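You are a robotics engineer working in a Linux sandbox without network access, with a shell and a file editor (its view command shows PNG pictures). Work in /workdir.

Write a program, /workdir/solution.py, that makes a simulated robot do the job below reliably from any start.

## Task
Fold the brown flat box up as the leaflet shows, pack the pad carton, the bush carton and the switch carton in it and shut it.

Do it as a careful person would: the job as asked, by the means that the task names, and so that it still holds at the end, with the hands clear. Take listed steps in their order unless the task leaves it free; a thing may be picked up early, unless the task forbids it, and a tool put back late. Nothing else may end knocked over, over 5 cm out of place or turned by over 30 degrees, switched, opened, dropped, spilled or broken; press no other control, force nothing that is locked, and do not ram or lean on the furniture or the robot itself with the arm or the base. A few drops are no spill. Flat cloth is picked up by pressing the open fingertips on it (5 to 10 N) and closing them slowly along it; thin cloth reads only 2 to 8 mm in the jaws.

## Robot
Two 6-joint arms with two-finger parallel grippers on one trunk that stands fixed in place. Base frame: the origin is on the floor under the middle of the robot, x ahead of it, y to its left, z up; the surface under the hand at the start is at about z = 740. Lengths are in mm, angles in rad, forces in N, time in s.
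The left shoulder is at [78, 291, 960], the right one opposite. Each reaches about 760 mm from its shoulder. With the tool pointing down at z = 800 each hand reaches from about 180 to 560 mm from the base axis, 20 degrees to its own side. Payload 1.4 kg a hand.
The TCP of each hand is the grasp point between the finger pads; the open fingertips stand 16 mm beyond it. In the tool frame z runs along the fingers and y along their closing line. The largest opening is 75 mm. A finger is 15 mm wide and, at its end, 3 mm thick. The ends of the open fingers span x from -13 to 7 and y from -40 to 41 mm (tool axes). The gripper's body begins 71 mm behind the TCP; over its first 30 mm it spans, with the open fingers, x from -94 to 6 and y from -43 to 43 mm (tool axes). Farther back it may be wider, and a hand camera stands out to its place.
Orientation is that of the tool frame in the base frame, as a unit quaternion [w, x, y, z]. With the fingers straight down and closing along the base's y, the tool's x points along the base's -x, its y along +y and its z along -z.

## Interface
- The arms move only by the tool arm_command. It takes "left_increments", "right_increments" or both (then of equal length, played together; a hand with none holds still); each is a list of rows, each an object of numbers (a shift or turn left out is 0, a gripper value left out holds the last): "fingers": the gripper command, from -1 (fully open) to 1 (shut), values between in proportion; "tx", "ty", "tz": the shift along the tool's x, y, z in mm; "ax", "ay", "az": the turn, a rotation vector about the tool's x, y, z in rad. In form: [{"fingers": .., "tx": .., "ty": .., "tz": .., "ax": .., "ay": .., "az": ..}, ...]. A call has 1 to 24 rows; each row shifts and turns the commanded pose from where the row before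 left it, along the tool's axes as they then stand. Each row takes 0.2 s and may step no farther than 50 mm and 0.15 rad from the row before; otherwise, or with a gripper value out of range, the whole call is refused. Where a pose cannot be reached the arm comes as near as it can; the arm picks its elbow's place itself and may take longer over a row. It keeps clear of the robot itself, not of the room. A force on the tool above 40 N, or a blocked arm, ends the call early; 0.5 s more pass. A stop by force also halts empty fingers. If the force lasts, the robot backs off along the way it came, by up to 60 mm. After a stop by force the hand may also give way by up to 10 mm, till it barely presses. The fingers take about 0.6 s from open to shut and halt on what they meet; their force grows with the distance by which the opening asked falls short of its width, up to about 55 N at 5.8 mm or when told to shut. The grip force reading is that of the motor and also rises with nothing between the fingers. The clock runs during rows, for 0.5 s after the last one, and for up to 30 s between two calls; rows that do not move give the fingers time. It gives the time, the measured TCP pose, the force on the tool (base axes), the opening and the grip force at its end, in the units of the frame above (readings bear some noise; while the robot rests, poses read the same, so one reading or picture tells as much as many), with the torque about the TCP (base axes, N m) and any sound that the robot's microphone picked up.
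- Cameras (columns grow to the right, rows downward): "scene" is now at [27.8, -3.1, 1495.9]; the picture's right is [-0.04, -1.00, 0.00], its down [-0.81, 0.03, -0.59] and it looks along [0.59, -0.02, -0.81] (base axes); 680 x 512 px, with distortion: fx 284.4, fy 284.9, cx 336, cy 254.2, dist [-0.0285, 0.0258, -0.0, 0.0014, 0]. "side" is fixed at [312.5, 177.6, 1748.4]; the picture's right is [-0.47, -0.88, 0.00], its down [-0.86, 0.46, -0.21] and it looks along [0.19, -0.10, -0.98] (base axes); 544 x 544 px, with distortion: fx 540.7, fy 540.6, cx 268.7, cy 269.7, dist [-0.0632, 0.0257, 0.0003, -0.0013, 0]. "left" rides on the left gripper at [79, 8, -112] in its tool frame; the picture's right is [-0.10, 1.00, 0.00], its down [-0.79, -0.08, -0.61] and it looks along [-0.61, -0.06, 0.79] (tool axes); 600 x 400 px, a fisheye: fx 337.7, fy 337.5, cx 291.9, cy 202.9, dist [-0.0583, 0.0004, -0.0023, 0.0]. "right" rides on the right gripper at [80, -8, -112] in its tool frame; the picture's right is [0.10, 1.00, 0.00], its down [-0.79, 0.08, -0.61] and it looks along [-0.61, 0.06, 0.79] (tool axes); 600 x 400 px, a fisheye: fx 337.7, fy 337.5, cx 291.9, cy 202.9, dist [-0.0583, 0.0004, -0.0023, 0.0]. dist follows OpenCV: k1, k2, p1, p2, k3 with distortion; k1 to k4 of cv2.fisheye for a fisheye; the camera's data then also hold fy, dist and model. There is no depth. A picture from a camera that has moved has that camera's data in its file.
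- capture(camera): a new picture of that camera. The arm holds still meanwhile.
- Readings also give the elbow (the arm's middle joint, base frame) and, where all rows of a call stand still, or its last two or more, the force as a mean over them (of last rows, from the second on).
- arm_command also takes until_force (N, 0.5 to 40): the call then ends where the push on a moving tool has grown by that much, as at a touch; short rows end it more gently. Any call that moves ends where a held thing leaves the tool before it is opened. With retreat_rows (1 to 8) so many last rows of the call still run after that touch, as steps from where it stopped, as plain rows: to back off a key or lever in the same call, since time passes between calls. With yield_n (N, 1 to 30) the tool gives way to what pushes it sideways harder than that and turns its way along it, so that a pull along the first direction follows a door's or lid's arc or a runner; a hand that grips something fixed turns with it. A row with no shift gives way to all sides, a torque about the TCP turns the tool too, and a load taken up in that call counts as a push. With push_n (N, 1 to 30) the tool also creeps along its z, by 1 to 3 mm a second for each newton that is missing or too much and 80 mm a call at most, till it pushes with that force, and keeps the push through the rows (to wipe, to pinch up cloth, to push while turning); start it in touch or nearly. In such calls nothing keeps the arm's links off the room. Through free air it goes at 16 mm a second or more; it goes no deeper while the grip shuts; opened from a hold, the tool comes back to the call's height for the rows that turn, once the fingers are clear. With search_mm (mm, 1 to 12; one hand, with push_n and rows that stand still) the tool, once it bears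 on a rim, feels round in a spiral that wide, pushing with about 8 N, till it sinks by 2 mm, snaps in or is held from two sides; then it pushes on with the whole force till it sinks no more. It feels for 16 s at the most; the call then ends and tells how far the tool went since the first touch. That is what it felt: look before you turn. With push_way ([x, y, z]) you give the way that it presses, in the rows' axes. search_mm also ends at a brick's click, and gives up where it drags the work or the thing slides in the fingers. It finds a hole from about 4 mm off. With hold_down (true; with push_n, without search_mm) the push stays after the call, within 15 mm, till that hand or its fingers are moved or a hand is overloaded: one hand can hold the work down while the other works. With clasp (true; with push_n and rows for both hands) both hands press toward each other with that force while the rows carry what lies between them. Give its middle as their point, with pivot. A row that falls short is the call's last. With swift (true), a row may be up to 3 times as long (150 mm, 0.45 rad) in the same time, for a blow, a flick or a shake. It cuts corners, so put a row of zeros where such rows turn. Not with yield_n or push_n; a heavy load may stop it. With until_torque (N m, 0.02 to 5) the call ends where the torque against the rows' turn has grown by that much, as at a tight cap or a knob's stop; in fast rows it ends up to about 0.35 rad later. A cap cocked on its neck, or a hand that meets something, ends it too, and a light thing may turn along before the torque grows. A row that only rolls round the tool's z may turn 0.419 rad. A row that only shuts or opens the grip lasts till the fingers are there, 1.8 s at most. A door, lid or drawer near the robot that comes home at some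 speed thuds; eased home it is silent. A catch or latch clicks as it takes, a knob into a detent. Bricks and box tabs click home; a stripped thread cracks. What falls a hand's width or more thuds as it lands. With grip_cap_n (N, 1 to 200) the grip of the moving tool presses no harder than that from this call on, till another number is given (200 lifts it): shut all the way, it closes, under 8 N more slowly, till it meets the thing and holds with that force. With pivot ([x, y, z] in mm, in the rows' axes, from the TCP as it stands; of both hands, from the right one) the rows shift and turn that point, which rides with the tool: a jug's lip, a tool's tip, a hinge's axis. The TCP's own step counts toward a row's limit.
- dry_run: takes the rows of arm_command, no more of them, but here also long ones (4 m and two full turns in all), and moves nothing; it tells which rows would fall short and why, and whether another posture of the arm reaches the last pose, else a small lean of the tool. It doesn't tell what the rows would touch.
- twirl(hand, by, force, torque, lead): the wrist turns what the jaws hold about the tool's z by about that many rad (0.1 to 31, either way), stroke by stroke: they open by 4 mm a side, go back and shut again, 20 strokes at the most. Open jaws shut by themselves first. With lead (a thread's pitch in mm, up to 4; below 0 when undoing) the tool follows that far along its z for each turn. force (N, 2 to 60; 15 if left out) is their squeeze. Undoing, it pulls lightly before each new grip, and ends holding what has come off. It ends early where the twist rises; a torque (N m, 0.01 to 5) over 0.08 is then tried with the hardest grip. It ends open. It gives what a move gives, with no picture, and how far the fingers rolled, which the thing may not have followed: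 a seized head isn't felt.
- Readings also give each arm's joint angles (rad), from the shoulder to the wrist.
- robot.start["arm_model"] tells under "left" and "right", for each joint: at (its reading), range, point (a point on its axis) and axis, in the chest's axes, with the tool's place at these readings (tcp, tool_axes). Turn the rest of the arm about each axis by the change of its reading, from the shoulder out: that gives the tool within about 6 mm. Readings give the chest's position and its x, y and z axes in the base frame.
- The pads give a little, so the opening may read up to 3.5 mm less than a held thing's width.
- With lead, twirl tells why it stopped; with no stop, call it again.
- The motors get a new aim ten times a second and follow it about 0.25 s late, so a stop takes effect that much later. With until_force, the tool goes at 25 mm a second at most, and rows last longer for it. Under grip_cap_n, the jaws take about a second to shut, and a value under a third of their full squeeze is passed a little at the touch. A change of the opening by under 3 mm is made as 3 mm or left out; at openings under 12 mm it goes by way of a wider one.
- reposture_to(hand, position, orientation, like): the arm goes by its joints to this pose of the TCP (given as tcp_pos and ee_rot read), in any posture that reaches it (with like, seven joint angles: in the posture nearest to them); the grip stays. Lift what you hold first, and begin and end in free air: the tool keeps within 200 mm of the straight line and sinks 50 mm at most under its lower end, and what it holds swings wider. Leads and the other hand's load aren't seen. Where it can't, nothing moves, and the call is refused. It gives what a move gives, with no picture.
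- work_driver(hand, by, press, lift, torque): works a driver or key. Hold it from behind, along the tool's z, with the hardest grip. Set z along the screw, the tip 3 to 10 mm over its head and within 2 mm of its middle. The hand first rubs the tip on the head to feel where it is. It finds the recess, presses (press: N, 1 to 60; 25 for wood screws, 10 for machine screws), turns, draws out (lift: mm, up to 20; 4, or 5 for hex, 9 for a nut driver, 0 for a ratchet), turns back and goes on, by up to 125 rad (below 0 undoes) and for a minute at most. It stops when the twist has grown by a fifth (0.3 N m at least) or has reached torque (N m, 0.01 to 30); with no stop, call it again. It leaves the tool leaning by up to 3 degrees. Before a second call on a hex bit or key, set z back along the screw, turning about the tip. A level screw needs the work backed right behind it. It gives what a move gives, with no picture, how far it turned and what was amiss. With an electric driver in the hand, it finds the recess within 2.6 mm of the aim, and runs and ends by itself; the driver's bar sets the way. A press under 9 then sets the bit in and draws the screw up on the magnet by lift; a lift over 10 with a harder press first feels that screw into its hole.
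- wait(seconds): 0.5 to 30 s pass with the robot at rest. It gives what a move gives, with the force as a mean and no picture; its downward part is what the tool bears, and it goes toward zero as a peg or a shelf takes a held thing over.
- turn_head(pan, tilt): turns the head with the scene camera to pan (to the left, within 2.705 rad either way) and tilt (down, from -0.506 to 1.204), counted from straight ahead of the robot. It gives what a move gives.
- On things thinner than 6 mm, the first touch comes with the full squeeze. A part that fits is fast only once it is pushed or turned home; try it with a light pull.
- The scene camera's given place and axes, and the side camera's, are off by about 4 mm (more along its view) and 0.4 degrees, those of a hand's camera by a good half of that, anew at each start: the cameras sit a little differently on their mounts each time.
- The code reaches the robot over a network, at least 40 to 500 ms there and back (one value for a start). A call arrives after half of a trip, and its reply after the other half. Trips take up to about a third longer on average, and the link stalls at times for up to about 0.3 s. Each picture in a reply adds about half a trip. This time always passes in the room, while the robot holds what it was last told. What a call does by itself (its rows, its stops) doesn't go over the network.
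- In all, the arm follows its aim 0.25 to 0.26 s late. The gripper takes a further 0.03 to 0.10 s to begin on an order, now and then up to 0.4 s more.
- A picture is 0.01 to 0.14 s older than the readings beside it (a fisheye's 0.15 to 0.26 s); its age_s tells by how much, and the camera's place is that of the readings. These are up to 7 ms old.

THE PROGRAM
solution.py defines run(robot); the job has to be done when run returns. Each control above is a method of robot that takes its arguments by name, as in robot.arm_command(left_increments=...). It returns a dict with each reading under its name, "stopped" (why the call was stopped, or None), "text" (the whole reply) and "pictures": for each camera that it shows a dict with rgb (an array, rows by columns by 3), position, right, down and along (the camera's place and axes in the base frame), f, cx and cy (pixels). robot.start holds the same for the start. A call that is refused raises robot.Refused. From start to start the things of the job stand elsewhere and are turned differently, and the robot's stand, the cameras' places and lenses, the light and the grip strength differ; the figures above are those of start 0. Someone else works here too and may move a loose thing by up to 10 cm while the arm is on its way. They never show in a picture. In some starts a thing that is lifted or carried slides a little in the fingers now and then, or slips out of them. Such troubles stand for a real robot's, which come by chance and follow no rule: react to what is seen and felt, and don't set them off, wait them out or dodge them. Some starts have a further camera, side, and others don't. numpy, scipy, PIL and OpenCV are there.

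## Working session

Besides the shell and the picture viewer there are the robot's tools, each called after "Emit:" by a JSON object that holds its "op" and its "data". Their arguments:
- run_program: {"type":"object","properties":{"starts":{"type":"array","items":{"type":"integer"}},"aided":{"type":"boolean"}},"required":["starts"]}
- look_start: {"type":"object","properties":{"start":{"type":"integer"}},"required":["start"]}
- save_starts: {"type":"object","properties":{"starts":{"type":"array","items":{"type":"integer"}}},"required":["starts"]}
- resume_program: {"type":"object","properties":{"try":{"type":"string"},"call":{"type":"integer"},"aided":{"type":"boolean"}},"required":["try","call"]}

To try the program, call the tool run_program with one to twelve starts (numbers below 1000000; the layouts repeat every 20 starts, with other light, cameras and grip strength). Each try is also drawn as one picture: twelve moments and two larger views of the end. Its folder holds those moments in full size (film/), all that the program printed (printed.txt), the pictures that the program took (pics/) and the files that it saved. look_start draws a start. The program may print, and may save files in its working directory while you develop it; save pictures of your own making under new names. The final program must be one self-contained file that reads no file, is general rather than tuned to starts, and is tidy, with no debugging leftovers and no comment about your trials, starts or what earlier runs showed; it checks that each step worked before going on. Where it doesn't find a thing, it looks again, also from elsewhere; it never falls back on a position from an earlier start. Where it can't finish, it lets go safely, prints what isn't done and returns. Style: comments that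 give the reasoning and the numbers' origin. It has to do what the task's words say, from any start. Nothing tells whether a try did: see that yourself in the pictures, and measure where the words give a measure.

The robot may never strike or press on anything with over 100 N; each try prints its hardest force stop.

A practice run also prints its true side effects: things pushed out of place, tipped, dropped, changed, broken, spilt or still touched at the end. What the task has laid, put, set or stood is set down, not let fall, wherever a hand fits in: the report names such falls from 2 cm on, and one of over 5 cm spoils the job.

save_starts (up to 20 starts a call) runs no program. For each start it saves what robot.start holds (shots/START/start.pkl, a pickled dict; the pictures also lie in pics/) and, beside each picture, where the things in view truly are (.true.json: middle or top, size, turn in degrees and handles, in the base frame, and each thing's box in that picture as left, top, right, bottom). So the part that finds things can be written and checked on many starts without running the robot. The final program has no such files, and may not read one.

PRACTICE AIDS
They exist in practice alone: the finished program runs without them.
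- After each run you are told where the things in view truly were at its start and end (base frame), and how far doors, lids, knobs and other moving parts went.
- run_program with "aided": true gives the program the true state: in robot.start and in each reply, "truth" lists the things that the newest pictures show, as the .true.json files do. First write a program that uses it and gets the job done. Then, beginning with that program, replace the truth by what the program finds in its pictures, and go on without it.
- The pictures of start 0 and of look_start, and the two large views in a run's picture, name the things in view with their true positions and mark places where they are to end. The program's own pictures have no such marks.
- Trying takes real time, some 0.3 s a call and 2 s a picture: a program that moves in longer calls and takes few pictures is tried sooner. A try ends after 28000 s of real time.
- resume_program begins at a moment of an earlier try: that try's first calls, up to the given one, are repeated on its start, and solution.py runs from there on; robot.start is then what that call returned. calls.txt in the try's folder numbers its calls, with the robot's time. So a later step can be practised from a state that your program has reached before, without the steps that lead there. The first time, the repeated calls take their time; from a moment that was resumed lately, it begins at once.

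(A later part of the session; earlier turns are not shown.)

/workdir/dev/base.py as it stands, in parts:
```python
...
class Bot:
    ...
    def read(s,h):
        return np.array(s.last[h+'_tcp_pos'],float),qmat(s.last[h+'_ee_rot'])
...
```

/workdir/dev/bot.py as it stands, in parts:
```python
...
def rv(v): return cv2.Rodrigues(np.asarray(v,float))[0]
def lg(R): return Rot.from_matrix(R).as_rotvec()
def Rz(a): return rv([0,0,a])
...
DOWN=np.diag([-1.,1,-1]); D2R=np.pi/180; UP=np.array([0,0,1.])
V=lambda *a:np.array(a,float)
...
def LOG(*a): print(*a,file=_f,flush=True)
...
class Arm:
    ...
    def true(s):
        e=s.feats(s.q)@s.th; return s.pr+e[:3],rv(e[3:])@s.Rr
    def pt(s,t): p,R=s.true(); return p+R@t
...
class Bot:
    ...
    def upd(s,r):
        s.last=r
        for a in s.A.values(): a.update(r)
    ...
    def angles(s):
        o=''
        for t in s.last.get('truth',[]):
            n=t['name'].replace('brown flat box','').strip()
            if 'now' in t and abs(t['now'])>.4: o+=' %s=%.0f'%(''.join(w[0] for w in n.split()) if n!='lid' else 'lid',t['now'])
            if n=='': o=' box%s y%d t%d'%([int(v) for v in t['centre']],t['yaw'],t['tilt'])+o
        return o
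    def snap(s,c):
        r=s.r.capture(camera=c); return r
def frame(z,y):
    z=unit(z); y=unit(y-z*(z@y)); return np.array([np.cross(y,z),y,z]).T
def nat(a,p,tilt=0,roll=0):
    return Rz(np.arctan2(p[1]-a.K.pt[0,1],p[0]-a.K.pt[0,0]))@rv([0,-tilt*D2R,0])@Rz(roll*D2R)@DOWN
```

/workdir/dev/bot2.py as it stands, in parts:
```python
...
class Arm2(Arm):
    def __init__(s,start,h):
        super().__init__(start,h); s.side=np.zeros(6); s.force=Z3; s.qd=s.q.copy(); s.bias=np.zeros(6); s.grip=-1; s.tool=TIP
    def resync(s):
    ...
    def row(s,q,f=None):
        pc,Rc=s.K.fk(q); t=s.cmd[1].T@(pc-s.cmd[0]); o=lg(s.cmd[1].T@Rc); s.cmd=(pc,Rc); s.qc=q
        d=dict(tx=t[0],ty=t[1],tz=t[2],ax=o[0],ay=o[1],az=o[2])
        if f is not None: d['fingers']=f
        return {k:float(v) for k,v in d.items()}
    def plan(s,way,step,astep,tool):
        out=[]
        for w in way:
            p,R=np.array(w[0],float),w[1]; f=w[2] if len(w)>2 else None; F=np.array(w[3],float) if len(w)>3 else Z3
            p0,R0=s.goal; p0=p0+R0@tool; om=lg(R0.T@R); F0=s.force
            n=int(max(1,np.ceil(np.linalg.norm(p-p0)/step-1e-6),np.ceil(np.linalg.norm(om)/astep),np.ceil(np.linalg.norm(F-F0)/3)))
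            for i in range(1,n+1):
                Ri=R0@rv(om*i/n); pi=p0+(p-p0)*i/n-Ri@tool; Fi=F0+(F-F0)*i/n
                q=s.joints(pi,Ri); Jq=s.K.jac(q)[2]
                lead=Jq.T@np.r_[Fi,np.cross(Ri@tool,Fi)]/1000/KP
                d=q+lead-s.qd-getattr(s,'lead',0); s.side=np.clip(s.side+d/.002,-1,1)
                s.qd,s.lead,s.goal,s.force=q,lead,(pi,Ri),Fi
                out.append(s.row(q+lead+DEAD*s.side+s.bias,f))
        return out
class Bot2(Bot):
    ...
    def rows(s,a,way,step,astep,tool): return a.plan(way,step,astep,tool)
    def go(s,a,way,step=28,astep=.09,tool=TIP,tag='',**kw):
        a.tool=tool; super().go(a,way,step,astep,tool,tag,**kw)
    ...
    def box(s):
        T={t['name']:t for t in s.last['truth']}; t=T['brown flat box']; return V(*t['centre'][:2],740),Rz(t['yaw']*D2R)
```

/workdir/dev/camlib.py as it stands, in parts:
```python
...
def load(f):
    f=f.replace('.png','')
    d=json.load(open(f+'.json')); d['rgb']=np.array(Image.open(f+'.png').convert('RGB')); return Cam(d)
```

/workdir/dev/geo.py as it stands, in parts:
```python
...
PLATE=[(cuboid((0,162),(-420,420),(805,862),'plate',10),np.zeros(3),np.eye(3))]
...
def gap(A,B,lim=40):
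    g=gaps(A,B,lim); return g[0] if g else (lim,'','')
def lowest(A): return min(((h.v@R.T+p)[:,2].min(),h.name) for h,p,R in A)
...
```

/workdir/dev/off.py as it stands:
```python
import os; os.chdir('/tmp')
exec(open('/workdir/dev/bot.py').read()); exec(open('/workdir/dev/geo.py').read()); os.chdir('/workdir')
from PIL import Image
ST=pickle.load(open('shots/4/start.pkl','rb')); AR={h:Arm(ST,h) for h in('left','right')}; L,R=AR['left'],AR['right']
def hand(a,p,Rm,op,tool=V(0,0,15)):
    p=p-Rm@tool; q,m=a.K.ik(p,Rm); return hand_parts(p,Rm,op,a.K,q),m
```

Emit:
{"op": "run_program", "data": {"starts": [4], "aided": true}}

```text
start 4: the program ran to its end; ended at 308 s after 50 calls; force stops 0; side effects: kit box is still touched; picture: runs/016_start4/film.png
truly, at the start (base frame, mm): brown flat box middle [295.0, -14.0, 741.0], turned -178.0 degrees; pad carton middle [271.0, 326.0, 748.0], turned 116.0 degrees; brown flat box inside top [295.0, -16.0, 743.0], turned -178.0 degrees; bush carton middle [503.0, -250.0, 750.0], turned -6.0 degrees; switch carton middle [396.0, -402.0, 751.0], turned 65.0 degrees; brown flat box front wall middle [291.0, 83.0, 741.0], turned to -0.0 degrees (shut 90.0, open 0.0); brown flat box wall top middle [290.0, 112.0, 741.0], turned to -0.0 degrees (shut 90.0, open 0.0); brown flat box left lid wing middle [419.0, -202.0, 741.0], turned to 0.0 degrees (shut 90.0, open 0.0); brown flat box inner wall middle [289.0, 140.0, 741.0], turned to -0.0 degrees (shut 90.0, open 0.0); brown flat box lid middle [303.0, -203.0, 741.0], turned to 0.0 degrees (shut 90.0, open 0.0); brown flat box left front ear middle [418.0, 89.0, 741.0], turned to -0.0 degrees (shut 90.0, open 0.0); brown flat box left back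 ear middle [426.0, -106.0, 741.0], turned to 0.0 degrees (shut 90.0, open 0.0); brown flat box back wall middle [299.0, -111.0, 741.0], turned to -0.0 degrees (shut 90.0, open 0.0); brown flat box lid flap middle [306.0, -291.0, 741.0], turned to 0.0 degrees (shut 90.0, open 0.0); brown flat box left side middle [422.0, -9.0, 741.0], turned to 0.0 degrees (shut 90.0, open 0.0); brown flat box right front ear middle [164.0, 78.0, 741.0], turned to -0.0 degrees (shut 90.0, open 0.0)
truly, at the end (base frame, mm): brown flat box middle [293.0, -15.0, 741.0], turned -178.0 degrees; pad carton middle [271.0, 326.0, 748.0], turned 116.0 degrees; brown flat box inside top [293.0, -16.0, 743.0], turned -178.0 degrees; bush carton middle [503.0, -250.0, 750.0], turned -6.0 degrees; switch carton middle [396.0, -402.0, 751.0], turned 65.0 degrees; brown flat box back wall middle [297.0, -112.0, 741.0], turned to 0.1 degrees (shut 90.0, open 0.0); brown flat box left side middle [420.0, -10.0, 742.0], turned to 0.5 degrees (shut 90.0, open 0.0); brown flat box left back ear middle [424.0, -106.0, 742.0], turned to 0.3 degrees (shut 90.0, open 0.0); brown flat box front wall middle [289.0, 83.0, 742.0], turned to -0.0 degrees (shut 90.0, open 0.0); brown flat box left front ear middle [416.0, 88.0, 742.0], turned to 0.0 degrees (shut 90.0, open 0.0); brown flat box lid middle [300.0, -204.0, 742.0], turned to -0.0 degrees (shut 90.0, open 0.0); brown flat box left lid wing middle [416.0, -202.0, 742.0], turned to 0.0 degrees (shut 90.0, open 0.0); brown flat box wall top middle [288.0, 112.0, 742.0], turned to -0.0 degrees (shut 90.0, open 0.0); brown flat box right side middle [166.0, -19.0, 742.0], turned to 0.0 degrees (shut 90.0, open 0.0); brown flat box right back ear middle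 [170.0, -116.0, 742.0], turned to 0.0 degrees (shut 90.0, open 0.0); brown flat box inner wall middle [287.0, 140.0, 742.0], turned to -0.0 degrees (shut 90.0, open 0.0)
truly, parts that move: brown flat box front wall turns from 90 (shut) to 0 (open) degrees: -0 at the start, -0 to -0 on the way, -0 at the end; brown flat box wall top turns from 90 (shut) to 0 (open) degrees: -0 at the start, -0 to -0 on the way, -0 at the end; brown flat box left lid wing turns from 90 (shut) to 0 (open) degrees: 0 at the start, 0 to 0 on the way, 0 at the end; brown flat box inner wall turns from 90 (shut) to 0 (open) degrees: -0 at the start, -0 to -0 on the way, -0 at the end; brown flat box lid turns from 90 (shut) to 0 (open) degrees: 0 at the start, -0.1 to 0 on the way, -0 at the end; brown flat box left front ear turns from 90 (shut) to 0 (open) degrees: -0 at the start, -0 to 7.4 on the way, 0 at the end; brown flat box left back ear turns from 90 (shut) to 0 (open) degrees: 0 at the start, 0 to 0.3 on the way, 0.3 at the end; brown flat box back wall turns from 90 (shut) to 0 (open) degrees: -0 at the start, -0 to 0.1 on the way, 0.1 at the end
```

```bash
cd /workdir; cat $(ls -d runs/* | tail -1)/log.txt
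```

```text
 r at [416.6 -49.7 751.5] err [-1.9 -0.1 -0.5] F [0.5 0.3 1.1] op 0.0  box[295, -14, 741] y-178 t0
hold r at [415.5 -52.5 742.8] err [-3.  -2.9 -0.2] F [-1.6 -3.5 19.7] op 0.0  box[296, -13, 741] y-178 t0
in l at [409.1 113.2 739.4] err [-3.1 -4.1 -0.6] F [-2.9  8.6  5.7] op 75.0  box[296, -13, 741] y-178 t0
up10 l at [410.2 114.5 748.7] err [-1.9 -1.9 -1.6] F [-0.5  2.9 -1.6] op 75.0  box[297, -13, 741] y-178 t0 lfe=7
up25 l at [415.4  96.8 768.8] err [  3.  -15.    3.8] F [-1.6  1.  -1.2] op 75.0  box[297, -13, 741] y-178 t0
up45 l at [414.   90.8 783.1] err [ 1.2 -9.2  1.3] F [-0.1 -0.2 -1.4] op 75.0  box[297, -13, 741] y-178 t0
under l at [412.5  94.1 766.5] err [-0.5 -1.2  2.1] F [ 0.5 -0.1  0.3] op 75.0  box[297, -13, 741] y-178 t0
push75 l at [412.6  69.8 783.8] err [-1.3 -1.1  1.1] F [-3.   1.6  0.2] op 75.0  box[297, -13, 741] y-178 t0
back l at [413.   98.  756.1] err [ 0.2 -1.3  1.3] F [-0.8 -0.1  0.4] op 75.0  box[297, -13, 741] y-178 t0
 box[297, -13, 741] y-178 t0
push90 l at [412.7  59.5 785.3] err [-1.7 -0.3  0.8] F [-3.2  2.4  1.2] op 75.0  box[297, -13, 741] y-178 t0
back l at [410.4  98.3 754.5] err [-2.4  0.4 -3.8] F [ 1.3 -1.3  0.5] op 75.0  box[297, -13, 741] y-178 t0
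 box[297, -13, 741] y-178 t0
push110 l at [413.2  44.7 783.2] err [-1.7 -0.4  0.8] F [-2.7  1.4  0.3] op 75.0  box[297, -13, 741] y-178 t0
back l at [410.2  90.7 766. ] err [-3.   0.9 -4.8] F [ 2.3 -1.  -1.2] op 75.0  box[297, -13, 741] y-177 t0
 box[297, -13, 741] y-177 t0
push130 l at [415.5  30.9 776.5] err [ 0.1 -1.   1.1] F [-2.9  2.8 -0.1] op 75.0  box[297, -13, 741] y-177 t0
back l at [410.7  78.4 774.5] err [-2.9  0.6 -5.3] F [ 2.5 -1.6 -0.3] op 75.0  box[297, -13, 741] y-177 t0
 box[297, -13, 741] y-177 t0
push150 l at [416.   20.3 766.5] err [ 0.2 -1.6  2.2] F [-1.2  0.5  0.4] op 75.0  box[297, -13, 741] y-177 t0
back l at [411.9  63.9 779.2] err [-2.3  0.3 -5. ] F [ 4.2 -2.3 -0.7] op 75.0  box[297, -13, 741] y-177 t0
 box[297, -13, 741] y-177 t0
away l at [409.9  87.1 851. ] err [-3.4 -1.5 -3.2] F [ 0.2 -0.1 -1.6] op 75.0  box[297, -13, 741] y-177 t0
 r at [421.3 -47.4 770.5] err [2.8 2.2 0.5] F [-1.2  0.6 -1.5] op 0.0  box[293, -15, 742] y-178 t0
hold r at [348.3 -47.  740.7] err [-2.9 -4.9 -2.3] F [-1.5 -1.6 16.5] op 0.0  box[293, -15, 741] y-178 t0 right hand out of reach, approached as far as the arm can: row 18 (row 18: the arm would meet the robot's body; short by 16.0 mm and 0.052 rad)
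in l at [437.4   1.5 739.4] err [-7.7  1.2 -0.6] F [11.7 -2.3  7. ] op 75.0  box[293, -15, 741] y-178 t0
up10 l at [440.2   2.5 744.1] err [-4.1  2.2 -4.7] F [ 6.9 -2.  -1.7] op 75.0  box[293, -15, 741] y-178 t0 ls=3
up25 l at [419.6   1.9 759. ] err [-20.7   1.8  -2.6] F [ 3.  -1.2 -0.7] op 75.0  box[293, -15, 741] y-178 t0 ls=1
up45 l at [417.4  -3.3 777.4] err [-12.7  -3.1   1.4] F [ 4.6 -2.6  0. ] op 75.0  box[293, -15, 741] y-178 t0 ls=1
under l at [425.1  -6.5 759.3] err [-0.9  0.  -0.4] F [ 2.4 -2.1 -0.2] op 75.0  box[293, -15, 741] y-178 t0 ls=1
push75 l at [401.8  -1.1 770.2] err [-2.8 -0.  -4.7] F [ 4.9 -4.1 -0.7] op 75.0  box[293, -15, 741] y-178 t0 ls=1
back l at [427.1  -2.3 753.4] err [-0.4 -2.   1.4] F [-3.3  1.   0.9] op 75.0  box[293, -15, 741] y-178 t0 ls=1
 box[293, -15, 741] y-178 t0 ls=1
push90 l at [393.1  -0.9 772. ] err [-2.5  0.5 -4.5] F [ 2.3 -0.7 -0.5] op 75.0  box[293, -15, 741] y-178 t0 ls=1
back l at [429.1  -3.2 757.8] err [ 2.7 -2.9  2.9] F [-1.3  0.   0.9] op 75.0  box[293, -15, 741] y-178 t0 ls=1
 box[293, -15, 741] y-178 t0 ls=1
push110 l at [380.5  -1.6 771.2] err [-3.1  0.2 -3.7] F [ 3.  -1.1 -1.1] op 75.0  box[293, -15, 741] y-178 t0 ls=1
back l at [419.8  -1.4 766.9] err [-0.1 -0.8  1.8] F [-5.6  2.6  0.7] op 75.0  box[293, -15, 741] y-178 t0 ls=1
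 box[293, -15, 741] y-178 t0 ls=1
push130 l at [371.3  -1.4 765.8] err [-1.4  0.8 -3.5] F [ 1.  -1.6  0. ] op 75.0  box[293, -15, 741] y-178 t0 ls=1
back l at [410.2  -2.7 774.6] err [-0.  -1.8  2. ] F [-3.2  1.5  0.6] op 75.0  box[293, -15, 741] y-178 t0 ls=0
 box[293, -15, 741] y-178 t0 ls=0
away l at [432.6   1.7 837.6] err [-2.6  1.8 -5. ] F [ 1.2  0.3 -1.5] op 75.0  box[293, -15, 741] y-178 t0 ls=0
```

```bash
cd /workdir; cat > dev/e10.py <<'E'
exec(open('/workdir/dev/bot2.py').read())
def fold(b,a,O,out,Re,ths,name,trials,shut=False,ysign=1,pitch=0,fu=1.5):
    T=V(-4*np.sign(pitch),(-2.5 if shut else 37.5)*ysign,15); g=1 if shut else -1
    S=lambda r,z:O+out*r+UP*z
    A=lambda th,r:S(r*np.cos(th*D2R),r*np.sin(th*D2R))
    B=lambda th,r=Re-16:A(th,r)+1.5*(UP+out*np.sin(th*D2R)-UP*np.cos(th*D2R))
    ang=lambda:[t['now'] for t in b.last['truth'] if t['name'].endswith(name)][0]
    for al,f,n in trials:
        LOG('trial',al,f,n)
        Rs=frame(-out*np.sin(al*D2R)-UP*np.cos(al*D2R),out*ysign)@rv([0,pitch*D2R,0])
        b.go(a,[(S(Re+10,70),Rs,g),(S(Re+10,10),Rs)],tool=T,tag=None)
        b.go(a,[(S(Re+8,0),Rs,g,-4*UP),(S(Re,0),Rs,g,-6*UP-(f+3)*out)],tool=T,step=3,tag='in')
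        a.fstep=30
        b.go(a,[(A(t,Re),Rs,g,-f*out*(1-t/90)+UP*fu*min(1,t/20)) for t in np.linspace(0,48,n+1)[1:]],tool=T,step=40,tag='up')
        a.fstep=3
        if ang()>25: break
        b.go(a,[(S(Re-10,70),Rs)],tool=T,tag=None)
        if ang()>10: b.go(a,[(S(Re+10,70),Rs),(S(Re+10,3),Rs),(S(Re-12,3),Rs)],tool=T,step=8); break
    else: return
    if ang()>25: b.go(a,[(A(48,Re)+Rs[:,2]*18,Rs)],tool=T,step=4,tag='under')
    prev=40
    for th in ths:
        b.go(a,[(B(t),Rs) for t in range(prev,th+1,5)],tool=T,step=5,tag='push%d'%th)
        prev=max(th-65,20)
        b.go(a,[(B(t),Rs) for t in range(th,prev-1,-5)],tool=T,step=8,tag='back')
        b.upd(b.r.wait(seconds=20)); LOG(b.angles())
    b.go(a,[(B(prev)+out*15,Rs),(B(prev)+out*25+UP*70,Rs)],tool=T,tag='away')
def run(robot):
    b=Bot2(robot); L,R=b.L,b.R
    for h,th in pickle.load(open('/workdir/dev/cal4.pkl','rb')).items(): b.A[h].th=th; b.A[h].goal=b.A[h].true()
    tb=V(295.1,-14.3,740); Rb=Rz(182.2*D2R); W=lambda x,y,z:tb+Rb@V(x,y,z)
    b.go(R,[([300,-420,950],DOWN)],tag=None); b.go(L,[([300,420,950],DOWN)],tag=None); b.snap('side')
    Rh=nat(R,W(-122,40,0),40,-60)
    b.go(R,[(W(-122,60,160),nat(R,W(-122,40,0),25,-60),1),(W(-122,40,12),Rh)]); 
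    b.go(R,[(W(-122,40,3),Rh),(W(-122,40,3),Rh,1,-12*UP)],step=5,tag='hold')
    fold(b,L,W(-122,-68,0),-Rb[:,1],59,(75,90,110,130,150),'left front ear',[(15,5,4),(15,5,2),(4,5,3),(30,5,3),(15,9,3)])
    b.snap('left')
    b.go(R,[(W(-122,40,3),Rh),(W(-122,40,30),Rh)],step=8); Rh=nat(R,W(-70,30,0),45,-85)
    b.go(R,[(W(-70,30,30),Rh),(W(-70,30,3),Rh),(W(-70,30,3),Rh,1,-15*UP)],step=8,tag='hold')
    tb,Rb=b.box()
    fold(b,L,W(-101.5,-10,0),-Rb[:,0],51,(75,90,110,130),'left side',[(15,7,4),(15,7,2),(4,7,3),(15,11,3)],pitch=-20,fu=4)
    b.snap('left')
E
sed -i "s/np.linalg.norm(F-F0)\/3)/np.linalg.norm(F-F0)\/getattr(s,'fstep',3))/" dev/bot2.py
cp dev/e10.py solution.py
```

```text
(no output)
```

Emit:
{"op": "run_program", "data": {"starts": [4], "aided": true}}

```text
start 4: the program crashed; ended at 181 s after 31 calls; force stops 0; side effects: kit box is still touched; kit box left side is still touched; picture: runs/017_start4/film.png
truly, at the start (base frame, mm): brown flat box middle [295.0, -14.0, 741.0], turned -178.0 degrees; pad carton middle [271.0, 326.0, 748.0], turned 116.0 degrees; brown flat box inside top [295.0, -16.0, 743.0], turned -178.0 degrees; bush carton middle [503.0, -250.0, 750.0], turned -6.0 degrees; switch carton middle [396.0, -402.0, 751.0], turned 65.0 degrees; brown flat box front wall middle [291.0, 83.0, 741.0], turned to -0.0 degrees (shut 90.0, open 0.0); brown flat box wall top middle [290.0, 112.0, 741.0], turned to -0.0 degrees (shut 90.0, open 0.0); brown flat box left lid wing middle [419.0, -202.0, 741.0], turned to 0.0 degrees (shut 90.0, open 0.0); brown flat box inner wall middle [289.0, 140.0, 741.0], turned to -0.0 degrees (shut 90.0, open 0.0); brown flat box lid middle [303.0, -203.0, 741.0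], turned to 0.0 degrees (shut 90.0, open 0.0); brown flat box left front ear middle [418.0, 89.0, 741.0], turned to -0.0 degrees (shut 90.0, open 0.0); brown flat box left back ear middle [426.0, -106.0, 741.0], turned to 0.0 degrees (shut 90.0, open 0.0); brown flat box back wall middle [299.0, -111.0, 741.0], turned to -0.0 degrees (shut 90.0, open 0.0); brown flat box lid flap middle [306.0, -291.0, 741.0], turned to 0.0 degrees (shut 90.0, open 0.0); brown flat box left side middle [422.0, -9.0, 741.0], turned to 0.0 degrees (shut 90.0, open 0.0); brown flat box right front ear middle [164.0, 78.0, 741.0], turned to -0.0 degrees (shut 90.0, open 0.0)
truly, at the end (base frame, mm): brown flat box middle [298.0, -11.0, 741.0], turned -177.0 degrees; pad carton middle [271.0, 326.0, 748.0], turned 116.0 degrees; brown flat box inside top [298.0, -13.0, 743.0], turned -177.0 degrees; bush carton middle [503.0, -250.0, 750.0], turned -6.0 degrees; switch carton middle [396.0, -402.0, 751.0], turned 65.0 degrees; brown flat box left side middle [425.0, -5.0, 741.0], turned to 0.0 degrees (shut 90.0, open 0.0); brown flat box left front ear middle [421.0, 91.0, 750.0], turned to 16.9 degrees (shut 90.0, open 0.0); brown flat box back wall middle [303.0, -109.0, 741.0], turned to 0.1 degrees (shut 90.0, open 0.0); brown flat box left back ear middle [430.0, -102.0, 742.0], turned to 0.3 degrees (shut 90.0, open 0.0); brown flat box front wall middle [294.0, 86.0, 742.0], turned to 0.0 degrees (shut 90.0, open 0.0); brown flat box lid middle [307.0, -200.0, 742.0], turned to -0.0 degrees (shut 90.0, open 0.0); brown flat box left lid wing middle [423.0, -198.0, 742.0], turned to 0.0 degrees (shut 90.0, open 0.0); brown flat box wall top middle [292.0, 115.0, 742.0], turned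 to -0.0 degrees (shut 90.0, open 0.0); brown flat box inner wall middle [291.0, 143.0, 742.0], turned to -0.0 degrees (shut 90.0, open 0.0); brown flat box right side middle [171.0, -17.0, 742.0], turned to 0.1 degrees (shut 90.0, open 0.0); brown flat box right back ear middle [176.0, -114.0, 742.0], turned to 0.0 degrees (shut 90.0, open 0.0)
truly, parts that move: brown flat box front wall turns from 90 (shut) to 0 (open) degrees: -0 at the start, -0 to -0 on the way, 0 at the end; brown flat box wall top turns from 90 (shut) to 0 (open) degrees: -0 at the start, -0 to -0 on the way, -0 at the end; brown flat box left lid wing turns from 90 (shut) to 0 (open) degrees: 0 at the start, 0 to 0 on the way, 0 at the end; brown flat box inner wall turns from 90 (shut) to 0 (open) degrees: -0 at the start, -0 to -0 on the way, -0 at the end; brown flat box lid turns from 90 (shut) to 0 (open) degrees: 0 at the start, -0.1 to 0 on the way, -0 at the end; brown flat box left front ear turns from 90 (shut) to 0 (open) degrees: -0 at the start, -0 to 49.4 on the way, 16.9 at the end; brown flat box left back ear turns from 90 (shut) to 0 (open) degrees: 0 at the start, 0 to 0.3 on the way, 0.3 at the end; brown flat box back wall turns from 90 (shut) to 0 (open) degrees: -0 at the start, -0 to 0.1 on the way, 0.1 at the end
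Traceback (most recent call last):
  File "solution.py", line 41, in run
    fold(b,L,W(-101.5,-10,0),-Rb[:,0],51,(75,90,110,130),'left side',[(15,7,4),(15,7,2),(4,7,3),(15,11,3)],pitch=-20,fu=4)
    ~~~~^^^^^^^^^^^^^^^^^^^^^^^^^^^^^^^^^^^^^^^^^^^^^^^^^^^^^^^^^^^^^^^^^^^^^^^^^^^^^^^^^^^^^^^^^^^^^^^^^^^^^^^^^^^^^^^^^^
  File "solution.py", line 14, in fold
    b.go(a,[(A(t,Re),Rs,g,-f*out*(1-t/90)+UP*fu*min(1,t/20)) for t in np.linspace(0,48,n+1)[1:]],tool=T,step=40,tag='up')
    ~~~~^^^^^^^^^^^^^^^^^^^^^^^^^^^^^^^^^^^^^^^^^^^^^^^^^^^^^^^^^^^^^^^^^^^^^^^^^^^^^^^^^^^^^^^^^^^^^^^^^^^^^^^^^^^^^^^^^
  File "<string>", line 38, in go
  File "<string>", line 62, in go
Refused: row 1 steps farther than a row can; nothing moved
```

```bash
cd /workdir; cut -c1-170 $(ls -d runs/* | tail -1)/log.txt
```

```text
 r at [416.9 -49.1 751.7] err [-1.6  0.4 -0.3] F [ 1.  -0.7  1.1] op 0.0  box[295, -14, 741] y-178 t0
hold r at [415.6 -51.4 743.6] err [-2.9 -1.9  0.6] F [-2.2 -1.8 18.1] op 0.0  box[296, -13, 741] y-178 t0
trial 15 5 4
in l at [409.7 112.6 739.3] err [-2.4 -4.7 -0.7] F [-0.6  9.5  5.6] op 75.0  box[296, -13, 741] y-178 t0
up l at [411.4  94.6 785.5] err [-1.5 -3.2  1.7] F [-3.8  2.4 -0.1] op 75.0  box[296, -13, 741] y-178 t0 lfe=49
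under l at [412.2  92.  767.5] err [-0.9 -1.1  1.1] F [ 0.8 -0.6  1. ] op 75.0  box[296, -13, 741] y-178 t0 lfe=19
push75 l at [413.3  70.9 783.4] err [-0.6  0.   0.8] F [-2.7  1.9  0.5] op 75.0  box[296, -13, 741] y-178 t0 lfe=19
back l at [413.   98.5 756.7] err [ 0.1 -0.7  1.9] F [-0.1 -0.6  0.8] op 75.0  box[296, -13, 741] y-178 t0 lfe=19
 box[297, -13, 741] y-178 t0 lfe=17
push90 l at [413.1  59.2 785.7] err [-1.2 -0.6  1.2] F [-4.2  2.7  0.5] op 75.0  box[297, -13, 741] y-178 t0 lfe=17
back l at [412.4  98.3 758.1] err [-0.4  0.4 -0.3] F [ 0.2 -0.8  1.1] op 75.0  box[297, -13, 741] y-178 t0 lfe=17
 box[297, -13, 741] y-178 t0 lfe=17
push110 l at [413.   44.5 782.8] err [-1.9 -0.6  0.4] F [-3.8  1.4  0.3] op 75.0  box[297, -13, 741] y-178 t0 lfe=17
back l at [410.5  90.7 765.6] err [-2.7  0.9 -5.3] F [ 3.2 -1.1 -0.5] op 75.0  box[297, -13, 741] y-178 t0 lfe=17
 box[297, -13, 741] y-177 t0 lfe=17
push130 l at [415.5  31.7 776. ] err [ 0.1 -0.2  0.6] F [-3.9  1.8  0.4] op 75.0  box[297, -13, 741] y-177 t0 lfe=17
back l at [410.7  77.8 775. ] err [-3.  -0.1 -4.8] F [ 3.4 -2.9 -0.5] op 75.0  box[297, -13, 741] y-177 t0 lfe=17
 box[297, -13, 741] y-177 t0 lfe=17
push150 l at [414.4  21.1 765.9] err [-1.4 -0.7  1.6] F [-2.3  1.7  0.8] op 75.0  box[297, -13, 741] y-177 t0 lfe=17
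back l at [412.1  63.9 778.9] err [-2.1  0.3 -5.3] F [ 1.6 -2.   0. ] op 75.0  box[297, -13, 741] y-177 t0 lfe=17
 box[297, -13, 741] y-177 t0 lfe=17
away l at [409.9  90.2 849.4] err [-3.3  1.6 -4.9] F [-2.3  0.  -0.6] op 75.0  box[297, -13, 741] y-177 t0 lfe=17
 r at [417.  -48.6 767.8] err [-1.5  1.  -2.2] F [ 0.1 -0.3 -2.1] op 0.0  box[297, -12, 742] y-177 t0 lfe=17
hold r at [364.5 -45.4 740.8] err [-1.7 -3.8 -2.2] F [-2.3 -4.  18.2] op 0.0  box[298, -11, 741] y-177 t0 lfe=17
trial 15 7 4
in l at [440.9   7.8 738.4] err [-8.8  0.8 -1.6] F [9.7 0.5 9.2] op 75.0  box[298, -11, 741] y-177 t0 lfe=17
```

```bash
cd /workdir
python3 - <<'E'
s=open('/workdir/dev/bot2.py').read()
s=s.replace("out.append(s.row(q+lead+DEAD*s.side+s.bias,f))","out+=s.rows(q+lead+DEAD*s.side+s.bias,f)")
s=s.replace("    def plan(s,","    def rows(s,q,f):\n        pc,Rc=s.K.fk(q); n=int(max(np.linalg.norm(pc-s.cmd[0])/47,np.linalg.norm(lg(s.cmd[1].T@Rc))/.14))+1; q0=s.qc\n        return [s.row(q0+(q-q0)*i/n,f) for i in range(1,n+1)]\n    def plan(s,")
s=s.replace("s.grip=-1;","s.grip=-1; s.qc=s.q.copy();")
open('/workdir/dev/bot2.py','w').write(s)
s=open('/workdir/dev/e10.py').read()
i=s.index("        if ang()>25: break"); j=s.index("def run")
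s=s[:i]+'''        b.go(a,[(A(48,Re)+out*30+UP*5,Rs)],tool=T,step=15,tag='off')
        if ang()>9: break
    else: return
    t0=ang(); h=Re*np.sin(t0*D2R)
    b.go(a,[(S(Re+10,5),Rs)],tool=T,step=15,tag=None)
    E=lambda t,d:A(t,Re)+Rs[:,2]*d
    b.go(a,[(E(t0,h-3),Rs),(E(t0,h-3),Rs,g,-f*out/2)]+[(E(t,h-3+(t-t0)*.2),Rs,g,-f*out/2+UP*fu/2) for t in np.linspace(t0,55,6)[1:]],tool=T,step=12,tag='under')
    prev=50
    for th,w in ths:
        b.go(a,[(B(t),Rs) for t in range(prev,th+1,5)],tool=T,step=5,tag='push%d'%th)
        if w: b.upd(b.r.wait(seconds=w)); LOG('held',w,b.angles())
        prev=max(th-65,20)
        b.go(a,[(B(t),Rs) for t in range(th,prev-1,-5)],tool=T,step=8,tag='back')
        for w in (5,25): b.upd(b.r.wait(seconds=w)); LOG(b.angles())
    b.go(a,[(B(prev)+out*15,Rs),(B(prev)+out*25+UP*70,Rs)],tool=T,tag='away')
'''+s[j:]
s=s.replace("(75,90,110,130,150)","((90,0),(90,30),(110,0),(130,0),(130,30),(150,0))").replace("(75,90,110,130)","((90,0),(110,0),(130,0))")
open('/workdir/dev/e10.py','w').write(s)
E
cp dev/e10.py solution.py
```

```text
(no output)
```

Emit:
{"op": "run_program", "data": {"starts": [4], "aided": true}}

```text
start 4: the program ran to its end; ended at 367 s after 58 calls; force stops 1, the hardest at 40 N; side effects: none; picture: runs/018_start4/film.png
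truly, at the start (base frame, mm): brown flat box middle [295.0, -14.0, 741.0], turned -178.0 degrees; pad carton middle [271.0, 326.0, 748.0], turned 116.0 degrees; brown flat box inside top [295.0, -16.0, 743.0], turned -178.0 degrees; bush carton middle [503.0, -250.0, 750.0], turned -6.0 degrees; switch carton middle [396.0, -402.0, 751.0], turned 65.0 degrees; brown flat box front wall middle [291.0, 83.0, 741.0], turned to -0.0 degrees (shut 90.0, open 0.0); brown flat box wall top middle [290.0, 112.0, 741.0], turned to -0.0 degrees (shut 90.0, open 0.0); brown flat box left lid wing middle [419.0, -202.0, 741.0], turned to 0.0 degrees (shut 90.0, open 0.0); brown flat box inner wall middle [289.0, 140.0, 741.0], turned to -0.0 degrees (shut 90.0, open 0.0); brown flat box lid middle [303.0, -203.0, 741.0], turned to 0.0 degrees (shut 90.0, open 0.0); brown flat box left front ear middle [418.0, 89.0, 741.0], turned to -0.0 degrees (shut 90.0, open 0.0); brown flat box left back ear middle [426.0, -106.0, 741.0], turned to 0.0 degrees (shut 90.0, open 0.0); brown flat box back wall middle [299.0, -111.0, 741.0], turned to -0.0 degrees (shut 90.0, open 0.0); brown flat box lid flap middle [306.0, -291.0, 741.0], turned to 0.0 degrees (shut 90.0, open 0.0); brown flat box left side middle [422.0, -9.0, 741.0], turned to 0.0 degrees (shut 90.0, open 0.0); brown flat box right front ear middle [164.0, 78.0, 741.0], turned to -0.0 degrees (shut 90.0, open 0.0)
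truly, at the end (base frame, mm): brown flat box middle [250.0, -42.0, 742.0], turned -168.0 degrees; pad carton middle [271.0, 326.0, 748.0], turned 116.0 degrees; brown flat box inside top [250.0, -44.0, 743.0], turned -168.0 degrees; bush carton middle [503.0, -250.0, 750.0], turned -6.0 degrees; switch carton middle [396.0, -402.0, 751.0], turned 65.0 degrees; brown flat box left side middle [374.0, -16.0, 742.0], turned to 0.3 degrees (shut 90.0, open 0.0); brown flat box left back ear middle [394.0, -110.0, 742.0], turned to 0.3 degrees (shut 90.0, open 0.0); brown flat box left front ear middle [359.0, 55.0, 771.0], turned to 81.1 degrees (shut 90.0, open 0.0); brown flat box back wall middle [270.0, -138.0, 741.0], turned to -0.0 degrees (shut 90.0, open 0.0); brown flat box front wall middle [230.0, 53.0, 742.0], turned to 0.0 degrees (shut 90.0, open 0.0); brown flat box left lid wing middle [404.0, -206.0, 742.0], turned to 0.1 degrees (shut 90.0, open 0.0); brown flat box wall top middle [224.0, 81.0, 742.0], turned to 0.0 degrees (shut 90.0, open 0.0); brown flat box lid middle [290.0, -228.0, 741.0], turned to 0.0 degrees (shut 90.0, open 0.0); brown flat box inner wall middle [218.0, 109.0, 742.0], turned to 0.0 degrees (shut 90.0, open 0.0); brown flat box right side middle [126.0, -69.0, 742.0], turned to 0.4 degrees (shut 90.0, open 0.0); brown flat box right back ear middle [146.0, -164.0, 742.0], turned to 0.2 degrees (shut 90.0, open 0.0)
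truly, parts that move: brown flat box front wall turns from 90 (shut) to 0 (open) degrees: -0 at the start, -0 to 0.1 on the way, 0 at the end; brown flat box wall top turns from 90 (shut) to 0 (open) degrees: -0 at the start, -0 to -0 on the way, 0 at the end; brown flat box left lid wing turns from 90 (shut) to 0 (open) degrees: 0 at the start, 0 to 0.1 on the way, 0.1 at the end; brown flat box inner wall turns from 90 (shut) to 0 (open) degrees: -0 at the start, -0 to -0 on the way, 0 at the end; brown flat box lid turns from 90 (shut) to 0 (open) degrees: 0 at the start, -0.1 to 0 on the way, 0 at the end; brown flat box left front ear turns from 90 (shut) to 0 (open) degrees: -0 at the start, -0 to 146.2 on the way, 81.1 at the end; brown flat box left back ear turns from 90 (shut) to 0 (open) degrees: 0 at the start, 0 to 0.4 on the way, 0.3 at the end; brown flat box back wall turns from 90 (shut) to 0 (open) degrees: -0 at the start, -0 to 0.1 on the way, -0 at the end
```

```bash
cd /workdir; sed 's/op 75.0//; s/y-17. t0//' $(ls -d runs/* | tail -1)/log.txt | cut -c1-170
```

```text
 r at [416.5 -49.8 751.5] err [-2.  -0.2 -0.5] F [0.7 0.1 1.3] op 0.0  box[295, -14, 741] 
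hold r at [416.6 -51.2 743.4] err [-1.9 -1.6  0.4] F [-1.3 -1.7 16.8] op 0.0  box[298, -12, 741] 
trial 15 5 4
in l at [411.8 113.8 739.3] err [-0.3 -3.5 -0.7] F [-0.6  9.   6.5]   box[298, -12, 741] 
up l at [413.4  95.3 785.6] err [ 0.5 -2.5  1.8] F [-0.2  3.1  0. ]   box[298, -12, 741]  lfe=50
off l at [408.1 130.6 784.5] err [-3.7  2.9 -4.4] F [ 0.2 -0.4 -1.1]   box[298, -12, 741]  lfe=21
under l at [414.1  76.8 765.9] err [ 0.7 -8.9  1.7] F [-3.2  1.8 -0.5]   box[298, -12, 741]  lfe=64
push90 l at [411.5  64.  784.4] err [-2.8  4.2 -0.1] F [-3.8  2.7  0.1]   box[298, -12, 741]  lfe=84
back l at [411.2  98.8 757.5] err [-1.7  0.9 -0.8] F [ 1.1 -0.3  0.5]   box[298, -12, 741]  lfe=42
 box[298, -12, 741]  lfe=42
 box[298, -12, 741]  lfe=42
push90 l at [411.6  62.9 785.2] err [-2.7  3.   0.7] F [-2.8  2.3  0.9]   box[298, -12, 741]  lfe=86
held 30  box[298, -12, 741]  lfe=88
back l at [412.3  97.4 757.7] err [-0.6 -0.5 -0.6] F [ 1.5 -1.   0.1]   box[298, -12, 741]  lfe=51
 box[298, -12, 741]  lfe=51
 box[298, -12, 741]  lfe=51
push110 l at [412.8  47.9 783. ] err [-2.1  2.9  0.6] F [-3.   2.4  0.2]   box[298, -12, 741]  lfe=105
back l at [410.2  91.2 766. ] err [-3.   1.4 -4.8] F [ 3.3 -1.7  0.2]   box[298, -12, 741]  lfe=56
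 box[298, -12, 741]  lfe=56
 box[298, -12, 741]  lfe=56
push130 l at [413.7  34.3 778.5] err [-1.7  2.4  3.1] F [-2.5  2.3  0.7]   box[298, -12, 741]  lfe=123
back l at [410.9  78.2 775.3] err [-2.8  0.3 -4.5] F [ 3.  -2.1  0. ]   box[298, -12, 741]  lfe=68
 box[298, -11, 741]  lfe=68
 box[298, -11, 741]  lfe=68
push130 l at [415.6  32.7 776.2] err [0.2 0.8 0.8] F [ 1.6 -1.2  0.8]   box[298, -11, 741]  lfe=128
held 30  box[299, -11, 741]  lfe=129
back l at [411.7  78.2 776.2] err [-2.   0.3 -3.6] F [ 2.9 -1.7 -0.5]   box[299, -11, 741]  lfe=76
 box[299, -11, 741]  lfe=76
 box[299, -11, 741]  lfe=76
push150 l at [414.9  22.  766.1] err [-0.9  0.2  1.8] F [-3.5  2.6  0.5]   box[299, -11, 741]  lfe=146
back l at [410.1  64.  779. ] err [-4.1  0.4 -5.2] F [ 3.3 -1.7 -0.6]   box[299, -11, 741]  lfe=87
 box[299, -11, 741]  lfe=87
 box[299, -11, 741]  lfe=86
away l at [410.3  90.3 851.6] err [-3.   1.7 -2.6] F [-1.2  0.3 -1.5]   box[299, -11, 741]  lfe=82
 r at [417.1 -49.7 767.4] err [-1.5 -0.1 -2.6] F [ 0.1 -0.2 -1.4] op 0.0  box[299, -11, 742]  lfe=82
hold r at [364.2 -45.7 739.9] err [-2.  -4.1 -3.1] F [-0.5 -2.6 18.4] op 0.0  box[300, -10, 741]  lfe=82
trial 15 7 4
in l at [441.9   8.1 737.4] err [-9.9  0.1 -2.6] F [11.7  1.   8.8]   box[300, -10, 741]  lfe=82
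up l at [416.1   2.1 783.1] err [-18.8  -5.    5.2] F [ 2.1 -0.4  0.7]   box[300, -10, 741]  lfe=82
off l at [462.5   7.4 783.7] err [-2.3 -1.3  0.8] F [-7.3  3.6 -0.1]   box[300, -10, 741]  lfe=82
trial 15 7 2
in l at [443.    8.1 738.3] err [-8.8  0.1 -1.7] F [12.7  0.9  9. ]   box[300, -10, 741]  lfe=82
up l at [420.1   1.1 782.8] err [-14.8  -6.    4.9] F [ 3.8 -2.8 -0.3]   box[300, -10, 741]  ls=0 lfe=82
off l at [463.6   7.4 784.4] err [-1.3 -1.3  1.5] F [-2.3  0.9 -0.2]   box[300, -10, 741]  ls=0 lfe=82
trial 4 7 3
STOP stopped in row 8 (left hand): the arm was blocked (hand on something outside); the commanded pose is now the measured one
in l at [454.4   5.9 741.1] err [ 2.6 -2.   1.1] F [-1.   0.   0.1]   box[300, -10, 742]  lfe=82
up l at [409.2   2.5 777.7] err [-25.7  -4.6  -0.2] F [ 1.9  0.6 -0.6]   box[272, -22, 741]  ls=0 lfe=82
off l at [453.6  11.9 777.5] err [-11.3   3.2  -5.4] F [-1.1  0.  -0.5]   box[272, -22, 741]  ls=0 lfe=82
trial 15 11 3
STOP stopped in row 9 (left hand): the force on the tool passed its limit at 40 N (the readings are from after the stop); the commanded pose is now the measured one
in l at [395.5  15.7 740.3] err [-56.3   7.8   0.3] F [-3.9  2.8  2.2] op 74.9  box[250, -42, 741] y-168 t0 lfe=81
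up l at [403.5   1.9 781.1] err [-31.4  -5.1   3.2] F [ 0.7 -1.1 -1.1]   box[250, -42, 742] y-168 t0 lfe=81
off l at [470.2   5.6 783.5] err [ 5.3 -3.1  0.6] F [-4.6  2.9 -0.5]   box[250, -42, 742] y-168 t0 lfe=81
```

```bash
cd /workdir
cat > dev/e11.py <<'E'
exec(open('/workdir/dev/bot2.py').read())
def run(robot):
    b=Bot2(robot); L,R=b.L,b.R
    for h,th in pickle.load(open('/workdir/dev/cal4.pkl','rb')).items(): b.A[h].th=th; b.A[h].goal=b.A[h].true()
    tb=V(295.1,-14.3,740); Rb=Rz(182.2*D2R); W=lambda x,y,z:tb+Rb@V(x,y,z)
    b.go(R,[([300,-420,950],DOWN)],tag=None); b.go(L,[([300,420,950],DOWN)],tag=None); b.snap('side')
    Rh=nat(R,W(-50,-105,0),35,-30)
    b.go(R,[(W(-50,-80,160),Rh,1),(W(-50,-105,12),Rh)]); 
    b.go(R,[(W(-50,-105,3),Rh),(W(-50,-105,3),Rh,1,-14*UP)],step=5,tag='hold')
    ang=lambda n:[t['now'] for t in b.last['truth'] if t['name'].endswith(n)][0]
    hgt=lambda:(ang('front wall')*109+ang('wall top')*57+ang('inner wall')*50)*D2R
    for al,pitch,D,f,shut in ((15,0,2,5,0),(15,0,5,5,0),(15,0,2,8,0),(4,0,2,5,0),(-6,0,2,5,0),(25,0,2,5,0),(35,0,2,5,0),(15,-20,2,5,0),(4,-20,2,5,0),(15,15,2,5,0),(15,0,2,5,1),(28,0,2,5,1),(15,0,2,3,0),(15,0,0,5,0)):
        tb,Rb=b.box(); out=-Rb[:,1]; S=lambda r,z:W(-55,-180-r,z)
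        T=V(-4*np.sign(pitch),-2.5 if shut else 37.5,15); g=1 if shut else -1
        Rs=frame(-out*np.sin(al*D2R)-UP*np.cos(al*D2R),out)@rv([0,pitch*D2R,0])
        if al<0: Rs=Rs; g=.2; T=V(0,15,15); 
        if al<0: continue
        b.go(L,[(S(10,50),Rs,g),(S(10,10),Rs)],tool=T,tag=None)
        b.go(L,[(S(8,0),Rs,g,-3*UP),(S(0,0),Rs,g,-D*UP-(f+D)*out)],tool=T,step=3,tag=None); s0='in %s F %s h%.1f |'%(L.pt(T)-S(0,0),L.F,hgt())
        L.fstep=30
        b.go(L,[(S(-2,12),Rs,g,-f*out+UP),(S(-6,24),Rs,g,-f*out+2*UP)],tool=T,step=40,tag=None); L.fstep=3
        o=['%.1f/%.1f %s'%(L.pt(T)[2]-740,hgt(),L.F)]
        for i in range(5):
            if hgt()<8: break
            b.upd(robot.wait(seconds=.5*2**i)); o.append('%.1f/%.1f'%(L.pt(T)[2]-740,hgt()))
        LOG(al,pitch,D,f,shut,s0,*o)
        b.go(L,[(S(10,40),Rs)],tool=T,tag=None)
        if hgt()>1:
            LOG('rest',hgt())
E
cp dev/e11.py solution.py
cat > /tmp/t1.py <<'E'
exec(open('/workdir/dev/off.py').read())
tb=V(295.1,-14.3,740); Rb=Rz(182.2*D2R); W=lambda x,y,z:tb+Rb@V(x,y,z)
out=-Rb[:,1]
for hx,hy,tilt,roll in [(-50,-105,35,-30),(-50,-105,45,-70),(-50,-105,45,-50)]:
  Rh=nat(R,W(hx,hy,0),tilt,roll); H,m=hand(R,W(hx,hy,3),Rh,0)
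  print(hx,hy,tilt,roll,'m%.2f'%m,gap(H,PLATE),lowest(H))
  for al,pitch in ((4,0),(15,0),(15,15),(15,-20),(35,0)):
    Rs=frame(-out*np.sin(al*D2R)-UP*np.cos(al*D2R),out)@rv([0,pitch*D2R,0])
    o=[]
    for r,z in ((0,0),(-25,24)):
        A,m=hand(L,W(-55,-180-r,z),Rs,75,V(0,37.5,15)); o.append(('%.2f'%m,gap(A,H),gap(A,PLATE)))
    print('   ',al,pitch,Rs[:,2],o)
E
python3 /tmp/t1.py
```

```text
-50 -105 35 -30 m1.16 (32.5, 'cam', 'plate') (np.float64(739.1976670918499), 'tip-')
    4 0 [ 0.  -0.1 -1. ] [('1.00', (-11.0, 'body', 'body'), (40, '', '')), ('0.90', (-14.6, 'body', 'body'), (40, '', ''))]
    15 0 [ 0.  -0.3 -1. ] [('1.02', (-10.6, 'mid-', 'body'), (40, '', '')), ('1.03', (-14.8, 'mid-', 'body'), (40, '', ''))]
    15 15 [-0.2 -0.3 -0.9] [('0.74', (-5.6, 'mid-', 'tail+'), (40, '', '')), ('0.67', (-15.0, 'mid-', 'body'), (40, '', ''))]
    15 -20 [ 0.4 -0.2 -0.9] [('0.64', (-12.5, 'mid-', 'body'), (27.8, 'cam', 'plate')), ('0.71', (-14.8, 'mid-', 'body'), (33.6, 'cam', 'plate'))]
    35 0 [ 0.  -0.6 -0.8] [('0.91', (6.8, 'mid-', 'body'), (40, '', '')), ('0.93', (-11.1, 'mid-', 'body'), (40, '', ''))]
-50 -105 45 -70 m0.90 (19.1, 'cam', 'plate') (np.float64(740.0990829940108), 'tip-')
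    4 0 [ 0.  -0.1 -1. ] [('1.00', (-1.2, 'tip-', 'tip+'), (40, '', '')), ('0.90', (-14.3, 'mid-', 'body'), (40, '', ''))]
    15 0 [ 0.  -0.3 -1. ] [('1.02', (5.8, 'tip-', 'tip+'), (40, '', '')), ('1.03', (-3.0, 'mid-', 'body'), (40, '', ''))]
    15 15 [-0.2 -0.3 -0.9] [('0.74', (6.7, 'tip-', 'tip+'), (40, '', '')), ('0.67', (-1.3, 'tip-', 'mid+'), (40, '', ''))]
    15 -20 [ 0.4 -0.2 -0.9] [('0.64', (4.2, 'tip-', 'tip+'), (27.8, 'cam', 'plate')), ('0.71', (-8.8, 'mid-', 'body'), (33.6, 'cam', 'plate'))]
    35 0 [ 0.  -0.6 -0.8] [('0.91', (20.0, 'tip-', 'mid+'), (40, '', '')), ('0.93', (8.8, 'tip-', 'body'), (40, '', ''))]
-50 -105 45 -50 m0.93 (23.6, 'cam', 'plate') (np.float64(738.9622729542923), 'tip-')
    4 0 [ 0.  -0.1 -1. ] [('1.00', (-1.4, 'tip-', 'tip+'), (40, '', '')), ('0.90', (-14.6, 'mid-', 'body'), (40, '', ''))]
    15 0 [ 0.  -0.3 -1. ] [('1.02', (4.8, 'tip-', 'tip+'), (40, '', '')), ('1.03', (-10.0, 'mid-', 'body'), (40, '', ''))]
    15 15 [-0.2 -0.3 -0.9] [('0.74', (4.3, 'tip-', 'tip+'), (40, '', '')), ('0.67', (-10.7, 'mid-', 'body'), (40, '', ''))]
    15 -20 [ 0.4 -0.2 -0.9] [('0.64', (1.9, 'mid-', 'body'), (27.8, 'cam', 'plate')), ('0.71', (-13.4, 'mid-', 'body'), (33.6, 'cam', 'plate'))]
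    35 0 [ 0.  -0.6 -0.8] [('0.91', (21.3, 'tip-', 'mid+'), (40, '', '')), ('0.93', (6.3, 'tip-', 'body'), (40, '', ''))]
```

```bash
cd /workdir; sed -i "s/W(-50,-105,0),35,-30/W(-55,-100,0),45,-75/; s/W(-50,-105,/W(-55,-100,/g; s/else 37.5,15); g=1 if shut else -1/else 15,15); g=1 if shut else .2/; /if al<0/d" dev/e11.py; cp dev/e11.py solution.py
```

```text
(no output)
```

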